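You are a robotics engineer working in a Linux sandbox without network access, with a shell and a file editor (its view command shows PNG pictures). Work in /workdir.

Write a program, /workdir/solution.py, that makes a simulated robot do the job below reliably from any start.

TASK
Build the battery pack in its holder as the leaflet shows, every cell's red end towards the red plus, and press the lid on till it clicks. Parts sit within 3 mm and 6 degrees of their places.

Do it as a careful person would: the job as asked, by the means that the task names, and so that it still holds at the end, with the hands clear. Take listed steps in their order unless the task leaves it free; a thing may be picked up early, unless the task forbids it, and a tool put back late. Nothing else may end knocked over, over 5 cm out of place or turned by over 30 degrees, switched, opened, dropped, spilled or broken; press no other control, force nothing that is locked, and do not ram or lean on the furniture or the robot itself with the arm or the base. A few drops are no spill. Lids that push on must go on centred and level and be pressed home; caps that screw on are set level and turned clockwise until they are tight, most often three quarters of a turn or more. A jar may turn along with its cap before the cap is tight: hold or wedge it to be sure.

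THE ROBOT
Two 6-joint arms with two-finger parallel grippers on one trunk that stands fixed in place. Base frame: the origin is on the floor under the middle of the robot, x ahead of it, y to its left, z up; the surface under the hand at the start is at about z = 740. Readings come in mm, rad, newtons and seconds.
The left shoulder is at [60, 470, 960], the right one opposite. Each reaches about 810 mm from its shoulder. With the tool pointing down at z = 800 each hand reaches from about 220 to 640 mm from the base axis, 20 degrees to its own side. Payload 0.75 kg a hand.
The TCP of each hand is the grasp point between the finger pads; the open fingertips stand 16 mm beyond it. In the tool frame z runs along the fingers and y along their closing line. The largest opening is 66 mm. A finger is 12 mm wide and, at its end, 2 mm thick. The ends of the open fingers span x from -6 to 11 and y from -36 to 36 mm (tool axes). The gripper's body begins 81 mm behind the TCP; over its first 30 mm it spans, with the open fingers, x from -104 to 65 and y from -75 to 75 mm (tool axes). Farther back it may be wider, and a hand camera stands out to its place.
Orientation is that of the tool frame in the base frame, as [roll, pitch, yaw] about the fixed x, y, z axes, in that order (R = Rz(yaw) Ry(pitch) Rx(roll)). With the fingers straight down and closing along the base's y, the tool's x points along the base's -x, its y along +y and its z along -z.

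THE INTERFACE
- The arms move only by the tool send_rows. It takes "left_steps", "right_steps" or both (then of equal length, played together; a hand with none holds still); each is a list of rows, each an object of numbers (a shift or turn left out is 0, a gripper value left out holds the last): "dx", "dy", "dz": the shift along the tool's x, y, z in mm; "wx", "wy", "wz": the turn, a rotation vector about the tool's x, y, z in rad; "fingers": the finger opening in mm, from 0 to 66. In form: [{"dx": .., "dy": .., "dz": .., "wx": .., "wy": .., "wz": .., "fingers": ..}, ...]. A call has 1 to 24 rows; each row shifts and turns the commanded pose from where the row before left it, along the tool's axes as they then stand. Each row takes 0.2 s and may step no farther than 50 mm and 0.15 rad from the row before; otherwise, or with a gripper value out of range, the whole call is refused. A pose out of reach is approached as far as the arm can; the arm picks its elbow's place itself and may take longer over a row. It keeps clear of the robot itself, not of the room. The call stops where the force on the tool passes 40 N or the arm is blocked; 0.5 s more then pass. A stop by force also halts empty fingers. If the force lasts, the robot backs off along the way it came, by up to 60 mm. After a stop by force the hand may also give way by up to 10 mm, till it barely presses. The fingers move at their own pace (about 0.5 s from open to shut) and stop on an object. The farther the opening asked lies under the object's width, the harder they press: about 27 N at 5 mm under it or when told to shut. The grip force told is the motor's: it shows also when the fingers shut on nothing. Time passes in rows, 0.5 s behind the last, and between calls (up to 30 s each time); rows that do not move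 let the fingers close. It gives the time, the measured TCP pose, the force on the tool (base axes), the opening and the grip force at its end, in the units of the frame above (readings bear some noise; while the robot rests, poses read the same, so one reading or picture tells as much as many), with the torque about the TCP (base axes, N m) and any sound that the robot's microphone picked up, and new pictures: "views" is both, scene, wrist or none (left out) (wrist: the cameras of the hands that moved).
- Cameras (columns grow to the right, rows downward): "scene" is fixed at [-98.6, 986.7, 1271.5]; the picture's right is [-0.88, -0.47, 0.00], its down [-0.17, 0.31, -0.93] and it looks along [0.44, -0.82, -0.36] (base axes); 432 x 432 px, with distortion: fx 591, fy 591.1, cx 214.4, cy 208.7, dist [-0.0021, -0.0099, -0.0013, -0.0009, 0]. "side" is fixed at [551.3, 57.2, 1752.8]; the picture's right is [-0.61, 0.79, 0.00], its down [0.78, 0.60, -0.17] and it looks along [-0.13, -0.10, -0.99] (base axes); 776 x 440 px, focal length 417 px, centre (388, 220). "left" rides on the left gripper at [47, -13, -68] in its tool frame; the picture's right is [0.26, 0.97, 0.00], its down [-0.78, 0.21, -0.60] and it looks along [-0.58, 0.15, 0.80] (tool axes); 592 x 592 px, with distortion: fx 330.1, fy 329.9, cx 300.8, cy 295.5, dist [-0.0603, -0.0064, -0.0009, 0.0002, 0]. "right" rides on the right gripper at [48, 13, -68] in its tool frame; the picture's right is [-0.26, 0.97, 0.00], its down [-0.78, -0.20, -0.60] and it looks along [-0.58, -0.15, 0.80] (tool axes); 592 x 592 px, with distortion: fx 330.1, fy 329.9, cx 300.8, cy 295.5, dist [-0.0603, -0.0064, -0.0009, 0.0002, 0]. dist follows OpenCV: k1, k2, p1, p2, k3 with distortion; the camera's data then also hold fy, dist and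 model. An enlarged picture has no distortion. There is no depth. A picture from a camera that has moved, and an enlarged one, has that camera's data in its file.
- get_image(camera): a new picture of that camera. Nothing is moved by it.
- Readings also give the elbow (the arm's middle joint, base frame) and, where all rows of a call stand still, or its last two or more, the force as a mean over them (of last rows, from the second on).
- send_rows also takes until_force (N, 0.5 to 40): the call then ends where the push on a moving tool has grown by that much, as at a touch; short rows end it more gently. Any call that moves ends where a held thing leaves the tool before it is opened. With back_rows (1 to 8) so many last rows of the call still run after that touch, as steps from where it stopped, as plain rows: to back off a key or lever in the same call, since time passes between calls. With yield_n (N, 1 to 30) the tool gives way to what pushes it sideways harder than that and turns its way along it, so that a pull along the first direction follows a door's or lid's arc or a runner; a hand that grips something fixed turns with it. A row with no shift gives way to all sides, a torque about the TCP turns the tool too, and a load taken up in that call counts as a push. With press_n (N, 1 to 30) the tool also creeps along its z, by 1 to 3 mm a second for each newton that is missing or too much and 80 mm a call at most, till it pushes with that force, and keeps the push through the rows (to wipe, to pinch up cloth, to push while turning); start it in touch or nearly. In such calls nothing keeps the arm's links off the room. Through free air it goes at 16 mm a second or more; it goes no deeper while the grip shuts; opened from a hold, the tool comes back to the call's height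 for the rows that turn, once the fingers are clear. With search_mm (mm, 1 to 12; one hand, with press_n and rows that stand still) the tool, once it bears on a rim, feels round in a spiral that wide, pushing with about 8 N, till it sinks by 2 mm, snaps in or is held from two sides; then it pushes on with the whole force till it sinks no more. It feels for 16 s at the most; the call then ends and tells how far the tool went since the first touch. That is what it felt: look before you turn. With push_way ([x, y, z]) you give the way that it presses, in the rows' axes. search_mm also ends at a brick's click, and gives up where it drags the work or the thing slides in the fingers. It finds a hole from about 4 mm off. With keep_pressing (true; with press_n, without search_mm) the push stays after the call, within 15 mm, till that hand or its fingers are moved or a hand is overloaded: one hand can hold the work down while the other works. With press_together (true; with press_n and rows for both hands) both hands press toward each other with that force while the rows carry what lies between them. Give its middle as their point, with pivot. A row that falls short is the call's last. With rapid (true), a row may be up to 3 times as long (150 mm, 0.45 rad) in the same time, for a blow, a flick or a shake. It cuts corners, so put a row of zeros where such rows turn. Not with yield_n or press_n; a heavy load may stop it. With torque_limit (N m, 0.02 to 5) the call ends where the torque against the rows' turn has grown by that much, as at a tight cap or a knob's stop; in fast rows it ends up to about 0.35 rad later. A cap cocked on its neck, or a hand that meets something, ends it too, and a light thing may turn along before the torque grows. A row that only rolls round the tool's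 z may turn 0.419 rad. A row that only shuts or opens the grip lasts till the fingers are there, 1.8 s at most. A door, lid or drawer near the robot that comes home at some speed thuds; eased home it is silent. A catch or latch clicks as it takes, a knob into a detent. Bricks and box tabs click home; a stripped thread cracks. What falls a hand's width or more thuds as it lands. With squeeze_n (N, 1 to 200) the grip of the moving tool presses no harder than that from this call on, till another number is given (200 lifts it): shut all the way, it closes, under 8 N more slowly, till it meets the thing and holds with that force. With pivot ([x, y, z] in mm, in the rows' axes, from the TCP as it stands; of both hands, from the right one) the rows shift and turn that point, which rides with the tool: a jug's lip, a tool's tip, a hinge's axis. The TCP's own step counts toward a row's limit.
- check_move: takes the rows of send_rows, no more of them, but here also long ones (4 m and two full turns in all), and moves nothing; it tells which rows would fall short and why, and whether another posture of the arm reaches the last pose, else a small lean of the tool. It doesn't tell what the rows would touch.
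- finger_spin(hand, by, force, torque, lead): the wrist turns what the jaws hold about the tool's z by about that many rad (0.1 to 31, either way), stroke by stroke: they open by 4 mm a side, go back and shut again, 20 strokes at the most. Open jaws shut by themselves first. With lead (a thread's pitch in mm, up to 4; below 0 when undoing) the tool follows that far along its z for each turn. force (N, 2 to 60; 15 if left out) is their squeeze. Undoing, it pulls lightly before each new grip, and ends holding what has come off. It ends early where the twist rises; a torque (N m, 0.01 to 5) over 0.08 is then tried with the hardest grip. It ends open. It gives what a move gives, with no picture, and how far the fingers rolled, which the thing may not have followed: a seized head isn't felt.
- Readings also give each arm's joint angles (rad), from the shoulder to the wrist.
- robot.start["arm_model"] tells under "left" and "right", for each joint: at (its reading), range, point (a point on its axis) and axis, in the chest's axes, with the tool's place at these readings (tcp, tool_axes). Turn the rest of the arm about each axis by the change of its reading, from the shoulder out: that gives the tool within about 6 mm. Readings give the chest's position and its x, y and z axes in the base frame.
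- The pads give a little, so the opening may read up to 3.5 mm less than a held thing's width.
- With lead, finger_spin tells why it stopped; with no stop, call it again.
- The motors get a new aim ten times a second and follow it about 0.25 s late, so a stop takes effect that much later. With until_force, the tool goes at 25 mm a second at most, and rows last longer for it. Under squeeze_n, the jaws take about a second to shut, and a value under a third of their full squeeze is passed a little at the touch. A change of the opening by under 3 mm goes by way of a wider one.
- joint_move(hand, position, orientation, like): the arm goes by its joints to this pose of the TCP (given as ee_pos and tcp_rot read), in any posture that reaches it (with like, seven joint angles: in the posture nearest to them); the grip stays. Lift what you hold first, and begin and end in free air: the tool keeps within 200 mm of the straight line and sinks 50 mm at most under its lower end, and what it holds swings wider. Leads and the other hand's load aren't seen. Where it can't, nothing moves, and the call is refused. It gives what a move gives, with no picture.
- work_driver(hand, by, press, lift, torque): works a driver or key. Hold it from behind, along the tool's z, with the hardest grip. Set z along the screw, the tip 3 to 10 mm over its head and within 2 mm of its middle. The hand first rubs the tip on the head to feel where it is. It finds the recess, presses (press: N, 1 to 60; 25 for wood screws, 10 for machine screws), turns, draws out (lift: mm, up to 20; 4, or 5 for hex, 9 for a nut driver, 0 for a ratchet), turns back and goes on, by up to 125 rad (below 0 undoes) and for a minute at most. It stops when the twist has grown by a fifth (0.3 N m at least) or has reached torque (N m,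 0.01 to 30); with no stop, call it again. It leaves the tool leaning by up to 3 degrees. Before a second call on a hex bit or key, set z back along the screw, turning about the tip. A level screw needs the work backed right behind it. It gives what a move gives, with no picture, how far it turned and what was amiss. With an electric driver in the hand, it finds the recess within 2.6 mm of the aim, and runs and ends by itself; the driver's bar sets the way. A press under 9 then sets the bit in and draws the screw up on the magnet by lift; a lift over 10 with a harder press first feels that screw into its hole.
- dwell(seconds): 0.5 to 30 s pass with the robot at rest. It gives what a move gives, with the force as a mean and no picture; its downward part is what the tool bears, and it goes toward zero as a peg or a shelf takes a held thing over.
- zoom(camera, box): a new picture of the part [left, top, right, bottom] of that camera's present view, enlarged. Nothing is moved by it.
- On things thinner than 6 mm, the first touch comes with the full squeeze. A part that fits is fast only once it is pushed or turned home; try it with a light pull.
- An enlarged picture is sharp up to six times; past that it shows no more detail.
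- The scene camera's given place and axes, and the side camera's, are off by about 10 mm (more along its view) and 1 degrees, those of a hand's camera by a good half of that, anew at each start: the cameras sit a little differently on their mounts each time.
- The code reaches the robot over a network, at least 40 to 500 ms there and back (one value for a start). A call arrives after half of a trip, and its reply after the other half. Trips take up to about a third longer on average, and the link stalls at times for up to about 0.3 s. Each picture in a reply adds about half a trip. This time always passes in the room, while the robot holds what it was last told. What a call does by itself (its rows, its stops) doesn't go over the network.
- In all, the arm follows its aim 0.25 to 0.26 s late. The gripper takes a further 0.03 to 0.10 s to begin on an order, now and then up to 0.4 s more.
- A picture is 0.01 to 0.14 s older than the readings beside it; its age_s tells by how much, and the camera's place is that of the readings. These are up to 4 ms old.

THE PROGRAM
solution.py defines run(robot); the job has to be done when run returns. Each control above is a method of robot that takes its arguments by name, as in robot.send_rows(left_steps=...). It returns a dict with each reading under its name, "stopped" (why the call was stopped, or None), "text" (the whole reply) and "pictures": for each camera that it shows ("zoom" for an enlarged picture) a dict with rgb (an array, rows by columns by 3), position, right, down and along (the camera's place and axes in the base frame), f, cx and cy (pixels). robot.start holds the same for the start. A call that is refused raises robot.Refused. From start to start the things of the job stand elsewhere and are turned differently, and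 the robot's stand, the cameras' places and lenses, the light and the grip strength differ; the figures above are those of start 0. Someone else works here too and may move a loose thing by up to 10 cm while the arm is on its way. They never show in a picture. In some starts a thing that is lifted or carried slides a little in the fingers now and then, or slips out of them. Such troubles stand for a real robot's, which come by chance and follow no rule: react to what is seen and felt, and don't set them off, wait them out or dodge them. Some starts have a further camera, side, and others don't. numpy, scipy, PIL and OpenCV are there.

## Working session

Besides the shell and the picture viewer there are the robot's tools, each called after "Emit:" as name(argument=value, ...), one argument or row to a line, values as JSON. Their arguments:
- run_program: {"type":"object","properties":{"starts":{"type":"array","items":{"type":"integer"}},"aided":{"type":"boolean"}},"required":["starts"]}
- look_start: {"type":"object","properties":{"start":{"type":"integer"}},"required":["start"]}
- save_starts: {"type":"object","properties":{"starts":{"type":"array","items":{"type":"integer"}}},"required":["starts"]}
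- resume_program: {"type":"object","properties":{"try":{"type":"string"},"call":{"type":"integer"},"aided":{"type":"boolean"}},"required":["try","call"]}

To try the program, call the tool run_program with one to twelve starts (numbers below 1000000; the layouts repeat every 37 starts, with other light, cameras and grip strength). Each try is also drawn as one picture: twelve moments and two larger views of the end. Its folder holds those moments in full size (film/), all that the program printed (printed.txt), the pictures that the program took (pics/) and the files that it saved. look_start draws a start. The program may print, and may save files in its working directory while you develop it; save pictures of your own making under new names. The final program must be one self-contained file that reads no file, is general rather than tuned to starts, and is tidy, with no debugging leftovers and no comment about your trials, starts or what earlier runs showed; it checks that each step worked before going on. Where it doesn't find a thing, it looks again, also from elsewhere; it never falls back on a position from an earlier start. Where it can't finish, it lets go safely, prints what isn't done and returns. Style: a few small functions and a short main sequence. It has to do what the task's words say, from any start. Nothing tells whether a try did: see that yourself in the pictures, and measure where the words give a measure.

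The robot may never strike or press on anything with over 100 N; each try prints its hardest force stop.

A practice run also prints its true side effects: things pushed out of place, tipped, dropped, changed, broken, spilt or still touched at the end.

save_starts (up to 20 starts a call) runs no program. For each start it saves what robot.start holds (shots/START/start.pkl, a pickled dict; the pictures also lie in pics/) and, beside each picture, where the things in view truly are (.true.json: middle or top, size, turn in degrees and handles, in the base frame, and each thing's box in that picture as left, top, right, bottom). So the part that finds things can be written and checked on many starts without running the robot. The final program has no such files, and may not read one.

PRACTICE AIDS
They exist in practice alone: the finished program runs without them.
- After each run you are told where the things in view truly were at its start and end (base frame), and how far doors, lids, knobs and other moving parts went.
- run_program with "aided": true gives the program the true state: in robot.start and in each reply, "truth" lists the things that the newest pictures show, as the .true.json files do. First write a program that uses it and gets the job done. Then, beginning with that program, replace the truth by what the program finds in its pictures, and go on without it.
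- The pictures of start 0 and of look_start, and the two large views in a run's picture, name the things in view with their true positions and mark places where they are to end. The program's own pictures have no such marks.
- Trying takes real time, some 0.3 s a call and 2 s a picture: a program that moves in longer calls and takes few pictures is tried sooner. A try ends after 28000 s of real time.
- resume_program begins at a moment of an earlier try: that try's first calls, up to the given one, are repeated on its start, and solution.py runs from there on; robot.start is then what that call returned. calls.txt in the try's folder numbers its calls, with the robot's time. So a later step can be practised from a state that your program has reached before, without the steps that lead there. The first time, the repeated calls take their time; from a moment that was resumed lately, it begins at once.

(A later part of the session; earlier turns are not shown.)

```bash
cd /workdir && cat src/e_kin.py src/f_arm.py src/f_world.py
```

```text
# ---------------------------------------------------------------- the arms' build

SIDES = {"left": -1, "right": 1}
UPPER, FORE, HAND = np.array([59.5, 0, 300]), 300.0, 199.7
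LOWEST = np.array([-1.6, -1.6, .56, -2.7, .25, -2.95])
HIGHEST = np.array([1.22, 1.18, 2.8, 2.7, 2.1, 2.95])


def shoulder(side):
    return np.array([60, -470.0 * side, 960])


def chain(side, joints):
    """The tool's pose, and each joint's twist in base axes."""
    turn, place, twists = np.eye(3), shoulder(side), []
    links = (0 * UPPER, UPPER, (0, 0, FORE), 0 * UPPER, 0 * UPPER, (0, 0, HAND))
    for angle, axis, link in zip(joints, (2, 1, 1, 2, 1, 2), links):
        sense = side if axis == 2 else 1
        twists.append((place, sense * turn[:, axis]))
        turn = turn @ spin(axis, sense * angle)
        place = place + turn @ link
    points, axes = np.array(twists).transpose(1, 0, 2)
    return rigid(turn, place), np.c_[np.cross(points, axes), axes].T


def joints_for(side, tools):
    """Joint angles, elbow up, for tool poses; the elbow is past its limit where they are too far."""
    wrist = tools[..., :3, 3] - HAND * tools[..., :3, 2] - shoulder(side)
    upper, kink = length(UPPER), np.arctan2(UPPER[0], UPPER[2])
    bend = np.arccos(np.clip((length(wrist) ** 2 - upper ** 2 - FORE ** 2) / (2 * upper * FORE), -1, .96))
    swing = np.arctan2(wrist[..., 1], wrist[..., 0])
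    lift = (np.arctan2(length(wrist[..., :2]), wrist[..., 2]) - kink
            - np.arctan2(FORE * np.sin(bend), upper + FORE * np.cos(bend)))
    rest = np.swapaxes(spin(2, swing) @ spin(1, lift + bend + kink), -1, -2) @ tools[..., :3, :3]
    return np.stack([side * swing, lift, bend + kink,
                     side * np.arctan2(rest[..., 1, 2], rest[..., 0, 2]),
                     np.arccos(np.clip(rest[..., 2, 2], -1, 1)),
                     side * np.arctan2(rest[..., 2, 1], -rest[..., 2, 0])], -1)


def read_tool(reply, name):
    return rigid(Rotation.from_euler("xyz", reply[name + "_tcp_rot"]).as_matrix(), reply[name + "_ee_pos"])


def read_camera(data):
    axes = Rotation.from_matrix(np.array([data["right"], data["down"], data["along"]]).T)
    return rigid(axes.as_matrix(), data["position"])


class Joints(Frame):
    """The chain of an arm on its stand; its six errors are the offsets of the joint readings."""

    def __init__(self, errors, side, tool):
        foot = adjoint(pose(*shoulder(side)))
        stand = Frame(errors, spread=foot @ spread_of(1.5, 1.5, 1.5, .2, .55, 0) @ foot.T)
        super().__init__(errors, stand, spread=.04 ** 2 * np.eye(6))
        self.side, self.read, self.offset = side, joints_for(side, tool), np.zeros(6)

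    def adjust(self, twist):
        self.offset = self.offset + twist

    def strayed(self):
        return self.offset

    def place_at(self, read):
        return self.parent.place() @ chain(self.side, read + self.offset)[0]

    def reading_for(self, places):
        return joints_for(self.side, inverse(self.parent.place()) @ places) - self.offset

    def place(self):
        return self.place_at(self.read)

    def motion(self):
        motion = self.parent.motion()
        motion[:, self.slot] = adjoint(self.parent.place()) @ chain(self.side, self.read + self.offset)[1]
        return motion

# ---------------------------------------------------------------- moving an arm

SAG = np.array([1, 1.024, 1, 1, 1, 1])
CREEP = np.array([.04, .016, .14, .02, .08, .01])
NUDGES = rigid(np.broadcast_to(np.eye(3), (15 * 15 * 25, 3, 3)), np.mgrid[-7:8, -7:8, -20:5].reshape(3, -1).T)
WEIGHTS = np.array([1, 1, .4, 50, 50, 40])
PLAY = spread_of(.3, .3, .3, .09, .09, .09)
PINCHED = spread_of(1.8, .3, .6, 1.5, 1, .5)
BULK = np.array([[-104, 0, -94], [70, 0, -85], [0, 75, -90], [0, -75, -90], [0, 0, -HAND]])
TRUNK = 200
ROW = ("dx", "dy", "dz", "wx", "wy", "wz")


def slack(joints):
    """How far friction keeps each joint from its aim."""
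    return 1e-3 * np.array([3.1, 14.2 + 12.6 * joints[1], 8.7, 2.8, 5.2, 4.2])


class Arm:
    """An arm with soft joints, which stick within some slack of their aim and creep from there."""

    def __init__(self, world, robot, name):
        self.world, self.robot, self.name, self.side = world, robot, name, SIDES[name]
        tool = read_tool(robot.start, name)
        self.mount = inverse(tool) @ read_camera(robot.start["pictures"][name])
        self.joints = Joints(world.errors, self.side, tool)
        self.tool = Frame(world.errors, self.joints, spread=PLAY)
        self.camera = Frame(world.errors, self.tool, self.mount, spread_of(4, 4, 7, .4, .4, .4))
        self.aim, self.held, self.grips, self.parked, self.failures = self.joints.read, None, None, False, []
        self.note(robot.start)

    def note(self, reply):
        read = joints_for(self.side, read_tool(reply, self.name))
        self.tool.fade(np.exp(-length(read - self.joints.read) / .8), PLAY)
        self.joints.read, self.reply, self.opening = read, reply, reply[self.name + "_opening"]
        self.tool.shape = hand_shape(round(self.opening, 1))

    def solve(self, tools):
        """The joint readings at which the tool truly has these poses."""
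        return self.joints.reading_for(tools @ inverse(self.tool.local))

    def strain(self, tools):
        """A cost that grows near the joints' limits and near the trunk, and is endless past them."""
        joints = self.solve(tools)
        trunk = length(carry(tools, BULK)[..., :2]).min(-1, keepdims=True) - TRUNK
        spare = np.concatenate([np.minimum(joints - LOWEST, HIGHEST - joints), trunk / 60], -1)
        return np.where(spare.min(-1) > 0, (1 - spare / .5).clip(0) ** 2 @ (2, 2, 3, 1, 2, 1, 4), np.inf)

    def rows(self, aim):
        for count in itertools.count(1):
            poses = [chain(self.side, joints)[0] for joints in np.linspace(self.aim, aim, count + 1)]
            steps = np.array([between(*pair) for pair in itertools.pairwise(poses)])
            if length(steps[:, :3]).max() < 45 and length(steps[:, 3:]).max() < .14:
                self.aim = aim
                return [dict(zip(ROW, step)) for step in steps.round(6).tolist()]

    def send(self, rows, **options):
        """Plays rows, and tells whether they ran to their end."""
        for first in range(0, len(rows), 24):
            self.note(self.robot.send_rows(**{self.name + "_steps": rows[first:first + 24]}, **options))
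            if self.reply["stopped"]:
                self.aim = self.joints.read
                return False
        return True

    def follow(self, path, free=True):
        """Leads the joints through readings, each aim set beyond them by the slack."""
        rows, last = [], self.joints.read
        start = last  # dev
        for joints in path:
            way = np.sign(joints - last) * (abs(joints - last) > 1.5e-3)
            taut, aim = (np.where(way, (at + way * slack(at)) / SAG, self.aim) for at in (last, joints))
            if abs(taut - self.aim).max() > .008 and abs(joints - last).max() < .08:
                rows += self.rows(taut)
            rows += self.rows(aim)
            last = np.where(way, joints, last)
        ended = self.send(rows)
        log_move(self, start, last, "F", way < 0, way != 0, free)  # dev
        if ended and free:
            miss = (self.joints.read - last) * abs(way)
            self.aim = self.aim + miss - .4 * miss.clip(-.015, .015)
        return ended

    def glide(self, *goals, free=True):
        """Goes straight from pose to pose."""
        poses = []
        for start, goal in itertools.pairwise((self.tool.place(), *goals)):
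            twist = between(start, goal)
            count = int(max(length(twist[:3]), 100 * length(twist[3:])) / 6) + 1
            poses += [start @ nudge(twist * share) for share in np.linspace(0, 1, count + 1)[1:]]
        return self.follow(self.solve(np.array(poses)), free)

    def lift(self, height):
        """Goes straight up; the first stretch may still be in touch with something."""
        start = self.tool.place()
        self.glide(raised(start, 14), free=False)
        self.glide(raised(start, height))

    def shift(self, frame, goal, free=True):
        """Takes a frame on the tool to a pose close by. The aim does not turn, which would jolt the arm."""
        start, room = self.joints.read, slack(self.joints.read)
        effect = adjoint(inverse(frame.place())) @ self.joints.motion()[:, self.joints.slot] * WEIGHTS[:, None]
        aims = joints_for(self.side, NUDGES @ chain(self.side, self.aim)[0])
        pulls = aims * SAG - start
        moves = pulls - (1 - CREEP) * pulls.clip(-room, room)
        unsure = .11 * (pulls.clip(-room, room) - (self.aim * SAG - start).clip(-room, room))
        misses = moves @ effect.T - between(frame.place(), goal) * WEIGHTS
        best = (length(misses) ** 2 + unsure ** 2 @ (effect ** 2).sum(0)).argmin()
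        ended = self.send(self.rows(aims[best]))
        log_move(self, start, start + moves[best], "S", moves[best] < 0, abs(pulls[best]) > room, free, between(goal, frame.place())[:3])  # dev
        if ended and free:
            self.aim = self.aim + np.where(abs(pulls[best]) > room, .7, .3) * (self.joints.read - start - moves[best])

    def square(self, frame, goal, tolerance):
        """Comes down on a pose anew till a frame on the tool is turned like it, to within an angle."""
        for _ in range(4):
            log("square", between(frame.place(), goal) / [1, 1, 1, DEG, DEG, DEG])  # dev
            miss = between(frame.place(), goal)
            if self.reply["stopped"] or length(miss[3:] * (.3, .5, 1)) < tolerance and length(miss[:3]) < 6:
                return
            tool = goal @ inverse(frame.place()) @ self.tool.place()
            self.glide(raised(tool, 7), tool)

    def approach(self, frame, goal, tolerance):
        """Lets a frame on the tool down to a pose in short steps; gives how far off it ends sideways."""
        for _ in range(7):
            miss = frame.place()[:3, 3] - goal[:3, 3]
            if self.reply["stopped"] or miss[2] < 1.2 and (length(miss[:2]) < tolerance or miss[2] < -1.2):
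                break
            self.shift(frame, raised(goal, max(0, miss[2] - 3)))
        return length((frame.place() - goal)[:2, 3])

    def points(self):
        points = hand_points(self.opening)
        if self.held:
            points = np.r_[points, carry(self.held.local, self.held.shape.corners)]
        return points

    def route(self, goal):
        """Tool poses that lead up, over and down to a pose."""
        start, end = self.joints.read, self.solve(goal)
        route = np.linspace(start, end, int(abs(end - start).max() / .09) + 2)
        tools = np.array([self.joints.place_at(joints) for joints in route]) @ self.tool.local
        lifts = maximum_filter1d((55 - self.world.headroom(carry(tools, self.points())).min(1)).clip(0), 3)
        poses = [raised(tools[0], lift) for lift in np.arange(20, lifts[0], 20)]
        poses += [raised(tool, lift) for tool, lift in zip(tools, lifts)]
        return np.array(poses + [raised(goal, lift) for lift in np.arange(0, lifts[-1], 20)[::-1]])

    def travel(self, goal):
        self.parked = False
        for _ in range(3):
            ended = self.follow(self.solve(self.route(goal)))
            if self.held:
                self.check_hold()
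            if ended and length(between(self.tool.place(), goal)[:3]) < 15:
                return
            if not ended:
                self.lift(25)
        self.failures.append(goal)
        raise Setback("an arm is held up")

    def park(self):
        if not self.parked:
            self.travel(pose(290, -400 * self.side, 1000, .3 * self.side) @ DOWN)
            self.parked = True

    def fingers(self, opening):
        if not self.send([{"fingers": float(opening)}]):
            self.send([{"fingers": float(opening)}])

    def grasp(self, thing, grips):
        """Shuts the fingers, which turn a part square to their pads and centre it."""
        self.fingers(0)
        if self.opening > grips.width + 1:
            self.fingers(self.opening + 6)
            raise Setback(f"the fingers closed on more than the {thing.kind}")
        local = inverse(self.tool.place()) @ thing.place() @ grips.axes
        across = np.array([0, np.sign(local[1, 1]), 0])
        along = local[:3, 0] * (1, 0, 1) / length(local[::2, 0])
        turn = np.c_[along, across, np.cross(along, across)]
        pinched = rigid(turn, TIP - turn @ (carry(inverse(local), TIP) * (1, 0, 1)))
        thing.put(self.tool, pinched @ inverse(grips.axes), grips.spread(PINCHED))
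        self.held, self.grips = thing, grips
        log("grasp", thing.kind, self.opening, fmt(inverse(thing.local) @ DOWN), "was", fmt(grips.axes @ inverse(local) @ DOWN))  # dev

    def check_hold(self):
        if self.opening < self.grips.width / 2:
            thing, self.held = self.held, None
            thing.lose()
            raise Setback(f"the {thing.kind} is not in the hand")

# ---------------------------------------------------------------- the table

class World:
    """The things of the job, the two arms, and the room that is left between them."""

    def __init__(self, robot):
        self.errors = Filter()
        kinds = ["holder", "shell", "lid", "board", "connector", "cutout"] + 4 * ["plate"] + 9 * ["cell"]
        self.things = [Thing(self.errors, kind) for kind in kinds]
        self.holder, self.shell, self.lid = self.things[:3]
        self.holder.put(None, pose(500, 0, TABLE, -90 * DEG), spread_of(100, 100, .3, .03, .03, 20))
        for thing in self.things[1:]:
            thing.put(None, self.holder.local @ pose(yaw=90 * DEG * (thing.kind == "plate")), 0)
        self.arms = [Arm(self, robot, name) for name in SIDES]
        self.stands, self.bare, self.busy, self.clicked = [], [], self.arms[0], False

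    def known(self):
        return [thing for thing in self.things if thing.known]

    def loose(self, kinds):
        return [thing for thing in self.known() if thing.kind in kinds and not thing.seated]

    def use(self, arm):
        for other in self.arms:
            if other is not arm:
                other.park()
        self.busy = arm
        return arm

    def headroom(self, points):
        """Heights over the table, over the leaflet behind the holder or the boxes beyond the tray.

        The leaflet is taken to stand close, but behind any spot where the table was seen to be bare.
        """
        back = inverse(self.holder.place())
        along, across, height = np.moveaxis(carry(back, points.reshape(-1, 3)), -1, 0)
        front = 100
        for spot in carry(back, np.reshape(self.bare, (-1, 3))):
            front = np.maximum(front, min(spot[1], 135) + 30 - .2 * abs(along - spot[0]))
        leaflet = np.minimum(1.6 * (across - front), 8 * (along + 160)).clip(0, 280)
        boxes = (8 * (along - 345)).clip(0, 80)
        return (height - np.maximum(leaflet, boxes)).reshape(points.shape[:-1])

    def clearance(self, points, ignored):
        """How far points are from the known things, up to 10 mm. The cutout topples at a touch, so it counts as larger."""
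        flat = points.reshape(-1, 3)
        x, y, z = flat.T.astype("f4", order="C")
        gaps = np.full(len(flat), 10.0)
        for thing in self.known():
            if thing not in ignored:
                corners = carry(thing.place(), thing.shape.corners).astype("f4")
                low, high = corners.min(0) - 10, corners.max(0) + 10
                near = np.flatnonzero((z < high[2]) & (x > low[0]) & (x < high[0]) & (y > low[1]) & (y < high[1]))
                local, margin = carry(inverse(thing.place()), flat[near]).T, 2.5 * (thing.kind == "cutout")
                for faces in thing.shape.faces:
                    gaps[near] = np.minimum(gaps[near], (faces[:, :3] @ local + faces[:, 3:]).max(0) - margin)
        return gaps.reshape(points.shape[:-1])

    def vacant(self, place, margin):
        """Whether a thing may lie here: on the table, and not inside another."""
        middle = place[:3, 3]
        on_table = carry(inverse(self.holder.place()), middle)[1] > -250 and self.headroom(middle) > -60
        return on_table and min(thing.distance(middle) for thing in self.known()) > margin
```

```bash
cd /workdir && cat src/g_look.py src/h_plan.py
```

```text
# ---------------------------------------------------------------- looking

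REST = {"shell": 0, "lid": 0, "plate": 15, "board": 15, "cell": 15, "connector": 9, "cutout": 8.5}
SURE = {"holder": .42, "shell": .45, "lid": .77, "plate": .8, "board": .55, "cell": .55, "connector": .7, "cutout": .87}
ANYWHERE = spread_of(30, 30, 0, 0, 0, 20)


class View:
    """What a hand's camera shows while its arm stands still."""

    def __init__(self, arm):
        arm.note(arm.robot.dwell(seconds=.5))
        data = arm.robot.get_image(camera=arm.name)["pictures"][arm.name]
        self.arm, self.world, self.camera, self.picture = arm, arm.world, arm.camera, Picture(data)
        log_view(self)  # dev

    def seen(self, place):
        return inverse(self.camera.place()) @ place

    def covers(self, thing):
        others = [other for other in self.world.known() + [self.arm.tool] if other is not thing]
        return [(other.shape, self.seen(other.place()), 1.0) for other in others]

    def match(self, thing, slack=0.0, shift=np.eye(4)):
        spread = self.world.errors.doubt(self.camera, thing) + slack
        return Sighting(self.picture, thing.shape, self.seen(thing.place() @ shift), spread, self.covers(thing))

    def track(self, thing, least, slack=None, margin=.05):
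        """Refines the place of a thing, which may have shifted by a slack; tells if it is there."""
        best = self.match(thing)
        if slack is not None:
            shifted = self.match(thing, slack)
            if shifted.support > max(least, best.support + margin):
                log("shifted", best.support, shifted.support)  # dev
                thing.loosen(slack)
                best = shifted
        log_sight(self, thing, best, best.support > least)  # dev
        if best.support > least:
            self.world.errors.learn(self.camera, thing, best)
        return best.support > least

    def guess(self, thing, place, spread):
        """A sighting near a pose that was read off this picture, so that only the camera's slant and distance are in doubt."""
        ray = inverse(self.seen(place))[:3, 3] / length(self.seen(place)[:3, 3])
        unseen = block_diag(np.outer(ray, ray), 1, 1, 0) @ adjoint(inverse(place)) @ self.camera.motion()
        spread = spread + unseen @ self.world.errors.spread @ unseen.T
        return Sighting(self.picture, thing.shape, self.seen(place), spread, self.covers(thing))

    def variants(self, thing, sighting):
        """Sightings of a thing turned end for end, and of a long one slid along, beside a first one."""
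        shape, covers, found = thing.shape, self.covers(thing), [sighting]
        long = shape.patch[0]
        if long > 100 and sighting.support > .3:
            spread = spread_of(long / 25, 1, 1, .3, .3, 1)
            slid = [Sighting(self.picture, shape, sighting.place @ pose(x=share * long), spread, covers)
                    for share in (-.3, -.2, -.1, .1, .2, .3)]
            found = [max(found + slid, key=lambda each: each.support * min(each.amount, .8 * sighting.amount))]
        if shape.marks:
            turned = found[0].place @ pose(yaw=np.pi)
            found.append(Sighting(self.picture, shape, turned, spread_of(2, 1.5, 1, .5, .5, 1), covers))
        return found

    def candidates(self, thing, centre, reach, count, upright):
        """Sightings of things of one kind near a point, the best first."""
        shape, found = thing.shape, []
        rough = upright + spread_of(3 + shape.patch[0] / 25, 2 + shape.patch[0] / 50, 0, 0, 0, 2 + 130 / shape.patch[0])
        for hit in patches(self.picture, self.camera.place(), shape.patch, centre, reach, self.covers(thing), count):
            hit = hit @ pose(yaw=np.pi * (np.cos(heading(hit) - heading(thing.place())) < 0))
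            tries = [self.guess(thing, hit @ pose(yaw=turn), rough) for turn in (0, np.pi)[:1 + bool(shape.marks)]]
            tries += self.variants(thing, max(tries, key=lambda sighting: sighting.support))
            for sighting in tries:
                sighting.way = right_way_round(self.picture, shape, sighting.place) if shape.marks else 1
            found.append(max(tries, key=lambda sighting: sighting.support + .3 * sighting.way))
        return sorted(found, key=lambda sighting: -sighting.support)

    def moved(self, thing):
        """Whether a loose thing shows better somewhere else close by than about where it was."""
        place = thing.place()
        found = self.candidates(thing, place[:3, 3], 25, 1, spread_of(0, 0, .7, .5, .5, 0))
        return any(length(between(self.seen(place), each.place)[:2]) > 6
                   and each.support > max(SURE[thing.kind], self.match(thing, MOVED).support + .05) for each in found)

    def find(self, kind, centre, reach=270):
        """Gives a place to each unknown thing of a kind that this picture shows."""
        wanted = [thing for thing in self.world.things if thing.kind == kind and not thing.known]
        unsure = any(thing.lost for thing in wanted) and REST[kind] == 15
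        upright = spread_of(0, 0, 4 if unsure else .7, .5, .5, 0)
        middle = np.r_[centre[:2], TABLE + REST[kind] - 4 * unsure]
        for sighting in self.candidates(wanted[0], middle, reach, len(wanted) + 2, upright) if wanted else []:
            place = self.camera.place() @ sighting.place
            plain = sighting.support > SURE[kind] and sighting.amount > 4 and sighting.way > .3
            ends = carry(sighting.place, np.outer((-1, 1), (min(SHAPES[kind].high[0], 55), 0, 0)))
            plain = plain and self.picture.shows(self.picture.pixels(ends), 20).all()
            plain = plain and (kind not in ("plate", "board") or right_colours(self.picture, kind, sighting.place))
            plain = plain and self.world.vacant(place, 15 if kind in ("plate", "cell") else 5)
            log_sight(self, wanted[0] if wanted else kind, sighting, plain)  # dev
            if wanted and plain:
                thing = wanted.pop(0)
                thing.put(None, pose(*place[:2, 3], middle[2], heading(place)), ANYWHERE + upright)
                self.world.errors.learn(self.camera, thing, sighting)
                thing.known = True
                if kind in ("connector", "cutout", "cell") and not thing.lost:
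                    self.world.bare.append(thing.place()[:3, 3])


VIEW_TURNS = np.array([spin(2, yaw * DEG) @ spin(0, roll * DEG) @ spin(1, pitch * DEG) @ DOWN[:3, :3]
                       for yaw in range(0, 360, 20) for roll in (-30, -15, 0, 15, 30)
                       for pitch in (-30, -15, 0, 15, 30, 45)])


def viewpoints(arm, point, distance):
    """Tool poses that have a point above the fingers in the picture, with a cost for each."""
    ray = arm.mount[:3, :3] @ (0, -.37, .93)
    tools = rigid(VIEW_TURNS, point - VIEW_TURNS @ (arm.mount[:3, 3] + distance * ray))
    cost = arm.strain(tools) + 8 * (1 + (VIEW_TURNS @ ray)[:, 2])
    cost[arm.world.headroom(carry(tools, arm.points())).min(1) < 50] = np.inf
    return tools, cost


def look_from(arm, tool):
    """The view from a pose; None where the arm does not get there."""
    try:
        arm.world.use(arm).travel(tool)
    except Setback:
        return None
    return View(arm)


def look_at(world, point, distance, arms):
    """Takes the arm that has the easiest view of a point there."""
    choices = []
    for arm in arms:
        tools, cost = viewpoints(arm, point, distance)
        cost += .3 * length(arm.solve(tools) - arm.joints.read) + .5 * arm.parked
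        choices.append((cost.min(), arm, tools[cost.argmin()]))
    cost, arm, tool = min(choices, key=lambda choice: choice[0])
    return look_from(arm, tool) if cost < np.inf else None


def meet_fingers(arm):
    """Sightings of the fingers' outlines at two openings, which tell where the camera sits; or none."""
    pictures = []
    for opening in (42, 66):
        arm.fingers(opening)
        pictures.append((View(arm).picture, arm.tool.shape))
    spread = adjoint(arm.mount) @ spread_of(2, 2, 3, .4, .4, .4) @ adjoint(arm.mount).T
    fits = []
    for shift in itertools.product(range(-9, 10, 6), range(-9, 10, 6), range(-14, 15, 7)):
        first = Sighting(*pictures[1], inverse(arm.mount @ pose(*shift)), spread, [])
        fits.append((first, Sighting(*pictures[0], first.place, spread / 50, [])))
    best = max(fits, key=lambda pair: pair[0].support + pair[1].support)
    log("fingers", [g.support for g in best], between(arm.mount, inverse(best[0].place)) / [1, 1, 1, DEG, DEG, DEG])  # dev
    return best if best[0].support + best[1].support > 1.4 else ()


class Calibration:
    """Sightings of the fingers and of the holder, to which the arms' errors are fitted all at once."""

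    def __init__(self, world):
        self.world, self.errors, self.spread, self.notes = world, world.errors, world.errors.spread.copy(), []

    def fit(self):
        """Gives how far each sighting then lies from what is believed."""
        now = {arm: arm.joints.read for arm in self.world.arms}
        for _ in range(4):
            back = -np.concatenate([frame.strayed() for frame in self.errors.frames])
            change, spread, misses = back.copy(), self.spread.copy(), []
            for arm, read, thing, sighting in self.notes:
                arm.joints.read, slot = read, arm.tool.slot
                change[slot], spread[slot], spread[:, slot], spread[slot, slot] = back[slot], 0, 0, PLAY
                change, spread = self.errors.weigh(change, spread, arm.camera, thing, sighting)
                believed = inverse(arm.camera.place()) @ thing.place()
                misses.append(length(between(sighting.place, believed)[:3]) * (thing is self.world.holder))
            self.errors.adjust(change)
        self.errors.spread = spread
        for arm, read in now.items():
            arm.joints.read = read
        return np.array(misses)

    def add(self, arm, thing, sighting):
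        """Takes a sighting in, and drops those that are faint beside it or do not fit the rest."""
        self.notes.append((arm, arm.joints.read, thing, sighting))
        best = max(note[3].support for note in self.notes if note[:3:2] == (arm, thing))
        self.notes = [note for note in self.notes if note[:3:2] != (arm, thing) or note[3].support > .77 * best]
        misses = self.fit()
        log("misses", misses)  # dev
        if self.count(arm) > 3 and misses.max() > 2:
            del self.notes[misses.argmax()]
            self.fit()

    def count(self, arm):
        return sum(note[:3:2] == (arm, self.world.holder) for note in self.notes)

    def see_holder(self, view, centre, reach):
        holder = self.world.holder
        found = [each for each in view.candidates(holder, centre, reach, 2, spread_of(0, 0, .3, .1, .1, 0))
                 if each.way > 0 or holder.known and each.place[:3, 0] @ view.seen(holder.place())[:3, 0] > .9]
        if holder.known:
            found.append(view.match(holder, spread_of(8, 8, 4, 1, 1, 1.5)))
        for sighting in sorted(found, key=lambda sighting: -sighting.support)[:1]:
            log_sight(view, holder, sighting, sighting.support > SURE["holder"])  # dev
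            if sighting.support > SURE["holder"]:
                self.add(view.arm, holder, sighting)
                holder.known = True

    def meet(self, arm):
        """Finds fingers and holder with an arm whose errors are not known yet."""
        fingers = ()
        for shift in ((0, 0), (0, 80), (0, -80), (60, 0), (-60, 0), (50, 120), (50, -120)):
            centre = self.world.holder.place()[:3, 3] + (*shift, 0)
            view = look_at(self.world, centre, 330, [arm])
            if view and not fingers:
                fingers = meet_fingers(arm)
                for sighting in fingers:
                    self.add(arm, arm.tool, sighting)
                view = View(arm)
            if view and fingers:
                self.see_holder(view, centre, 200)
            if self.count(arm):
                return
        raise Trouble("the holder was not found")

    def learn(self, arm):
        """Looks at the holder from many sides."""
        self.meet(arm)
        visited = [arm.joints.read]
        for distance in 2 * (300, 260, 230, 280, 220, 250):
            centre = self.world.holder.place()[:3, 3]
            tools, cost = viewpoints(arm, centre, distance)
            apart = length((arm.solve(tools)[:, None] - visited) * (1, 1, 1, 1, 1.5, .5)).min(1)
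            if view := look_from(arm, tools[(cost - 2.5 * apart.clip(None, .6 * len(visited))).argmin()]):
                self.see_holder(view, centre, 70)
            visited.append(arm.joints.read)
            if self.count(arm) == 7:
                return
        if self.count(arm) < 5:
            raise Trouble("the arms could not be calibrated")


SPOTS = ((-140, 0), (-30, 250), (-190, 250), (170, 240), (90, 40), (110, 380), (-110, 370), (260, 290),
         (-20, -270), (-130, -270), (60, -270), (-170, 120), (60, 150), (-170, -130))


def survey(world):
    """Looks where things were last, and then all over the table, till all parts are known."""
    spots = [(np.r_[thing.place()[:2, 3], TABLE], 260) for thing in world.things if thing.lost and not thing.known]
    spots += [(world.holder.place()[:3, 3] + (*spot, 0), distance) for distance in (320, 250) for spot in SPOTS]
    for spot, distance in spots:
        missing = [kind for kind in REST if any(thing.kind == kind and not thing.known for thing in world.things)]
        if not missing:
            return
        view = look_at(world, spot, distance, world.arms)
        for kind in missing if view else []:
            if world.shell.known or kind == "shell":
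                view.find(kind, spot)

# ---------------------------------------------------------------- planning

class Grips:
    """Ways to hold a kind of part, as tool poses in its axes with a cost for each.

    The fingers close across a width about the line y = middle, or crosswise to
    that, and reach down to one of some heights, up to a shift along the part.
    The hand may lean by the pitch of a grip, and may roll about a pivot height:
    the part then turns with the pads, and is let go at such an end pose about its seat.
    """

    def __init__(self, kind, width, lows, shift, roll, pivot, middle=0.0, crosswise=False):
        self.width, self.spare = width, 4 if kind == "cell" else 9
        self.axes = pose(y=middle, yaw=90 * DEG * crosswise)
        long, high = SHAPES[kind].high[int(crosswise)], SHAPES[kind].high[2]
        ways = []
        for face, pitch, share, low in itertools.product((0, 180), range(-49, 57, 7), np.linspace(-1, 1, 5), lows):
            tool = pose(share * shift, 0, low + 5.1 * abs(np.sin(pitch * DEG)), pitch=pitch * DEG) @ DOWN @ pose(*-TIP)
            end = carry(inverse(tool), np.array([-long, 0, high]))
            unseen = end[0] > 47 + .05 * (end[2] + 68) or end[0] < 14
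            cost = (pitch - 20) ** 2 / 700 + share ** 2 + unseen + 3 * crosswise
            ways.append((self.axes @ pose(yaw=face * DEG) @ tool, cost, high - low))
        self.poses, self.costs, overlaps = map(np.array, zip(*ways))
        shares = np.array([0, -.5, .5, -1, 1])
        rises = width / 2 * abs(np.sin(shares * roll * DEG)) * (kind != "cell")
        self.rolls, leans = (np.array([self.axes @ pose(z=height + rise, roll=share * roll * DEG) @ pose(z=-height)
                                       for share, rise in zip(shares, rises)]) @ inverse(self.axes)
                             for height in (pivot, 0 if kind == "cell" else SHAPES[kind].low[2]))
        self.risks = 3 * shares ** 2 + 3 * (5 + 2 * rises - overlaps[:, None]).clip(0) ** 2
        turns = (0, np.pi) if kind in ("connector", "cutout") else (0,)
        drops = (5, 7, 9) if kind == "cell" else (0,)
        rolls = list(zip(leans, shares))[:1 if kind in ("shell", "lid") else None]
        ends = [(pose(z=drop, yaw=turn) @ roll, 3 * share ** 2 + .4 * (drop - drops[0]))
                for roll, share in rolls for turn in turns for drop in drops]
        self.ends, self.end_costs = map(np.array, zip(*ends))
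        self.slid = self.spread(spread_of(1 if kind == "lid" else 3, .3, 3, 1, 5, .5))

    def spread(self, spread):
        """A spread about the pads' plane, in the part's axes."""
        return adjoint(self.axes) @ spread @ adjoint(self.axes).T


GRIPS = {"shell": [Grips("shell", 24.5, [4.5], 20, 8, 8, middle=-LANE / 2)],
         "plate": [Grips("plate", 2, [2.3], 18, 6, -5)],
         "board": [Grips("board", 3, [1.3], 42, 8, -5)],
         "connector": [Grips("connector", 18, [2.3, -1, -4], 6, 20, -6), Grips("connector", 30, [-4], 2, 12, -6, crosswise=True)],
         "cutout": [Grips("cutout", 10, [2.3, -.7, -3.5], 2, 20, -6), Grips("cutout", 20, [-3.5], 0, 16, -6, crosswise=True)],
         "cell": [Grips("cell", 18.2, [-3.8], 16, 16, 0)],
         "lid": [Grips("lid", 13.8, [19], 50, 12, 22)]}
RELAY = 5.0
Way = collections.namedtuple("Way", "cost taking thing arm grips grip direct")


def ease(arm, places, grips, opening, ignored):
    """The cost of holding a part at each of some places with each of some grips."""
    tools = places[:, None] @ grips
    costs = arm.strain(tools) + .2 * arm.strain(raised(tools, 35))
    reached = costs < np.inf
    points = carry(tools[reached], hand_points(opening))
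    things, table = arm.world.clearance(points, ignored), arm.world.headroom(points)
    fingers = np.minimum(things, table)[:, :FINGER_POINTS]
    body = np.minimum(things - 8, table - 18)[:, FINGER_POINTS:] / 2
    gaps = np.minimum(fingers.min(1), body.min(1))
    costs[reached] += np.where(gaps > -3, 3 * (1 - gaps).clip(0) ** 2, np.inf)
    for failed in arm.failures:
        apart = length(carry(tools, BULK) - carry(failed, BULK)).max(-1)
        costs += 6 * np.exp(-(apart / 45) ** 2)
    return costs


def stopovers(world, loose):
    """Poses in front of the holder where one of some like parts can be put down, and a cost for each."""
    shape, front = loose[0].shape, world.holder.place()[0, 3]
    places = np.array([pose(front - back, y, TABLE - shape.low[2], yaw * DEG) for back in (110, 135, 160)
                       for y in range(-75, 76, 25) for yaw in range(0, 360, 20)])
    line = carry(places, np.linspace((shape.low[0], 0, 0), (shape.high[0], 0, 0), 7))
    gaps = [other.distance(line) for other in world.known() if [other] != loose]
    gaps += [length((line - stand)[..., :2]) - 45 for stand in world.stands] + [250 - (front - line[..., 0])]
    room = np.min(gaps, (0, 2)) - shape.high[1]
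    return places, ((28 - room) / 8).clip(0) ** 2


def plan(world, loose, seat, relay):
    """The best way to bring one of some like parts to a seat, and the stopovers with the cost of going on from each."""
    stops, crowding = stopovers(world, loose)
    holds, setting, resting, ways = list(itertools.product(world.arms, GRIPS[loose[0].kind])), {}, {}, []
    for arm, grips in holds:
        ending = ease(arm, seat @ grips.ends, grips.poses, grips.width + grips.spare, loose).T + grips.end_costs
        setting[arm, grips] = ending.min(1)
        resting[arm, grips] = ease(arm, stops, grips.poses, grips.width + 10, loose) + grips.costs
    onward = crowding + np.min([(resting[hold] + setting[hold]).min(1) for hold in holds], 0)
    for (arm, grips), thing in itertools.product(holds, loose):
        taking = ease(arm, thing.place() @ grips.rolls, grips.poses, grips.width + 8, [thing]).T + grips.risks
        by_table = relay + (resting[arm, grips].T + onward).min(1)
        for direct, rest in ((True, setting[arm, grips] + grips.costs), (False, by_table)):
            total = taking + rest[:, None]
            grip, roll = np.unravel_index(total.argmin(), total.shape)
            ways.append(Way(total.min(), taking[grip, roll], thing, arm, grips, grips.rolls[roll] @ grips.poses[grip], direct))
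    return min(ways, key=lambda way: way.cost), (stops, onward)
```

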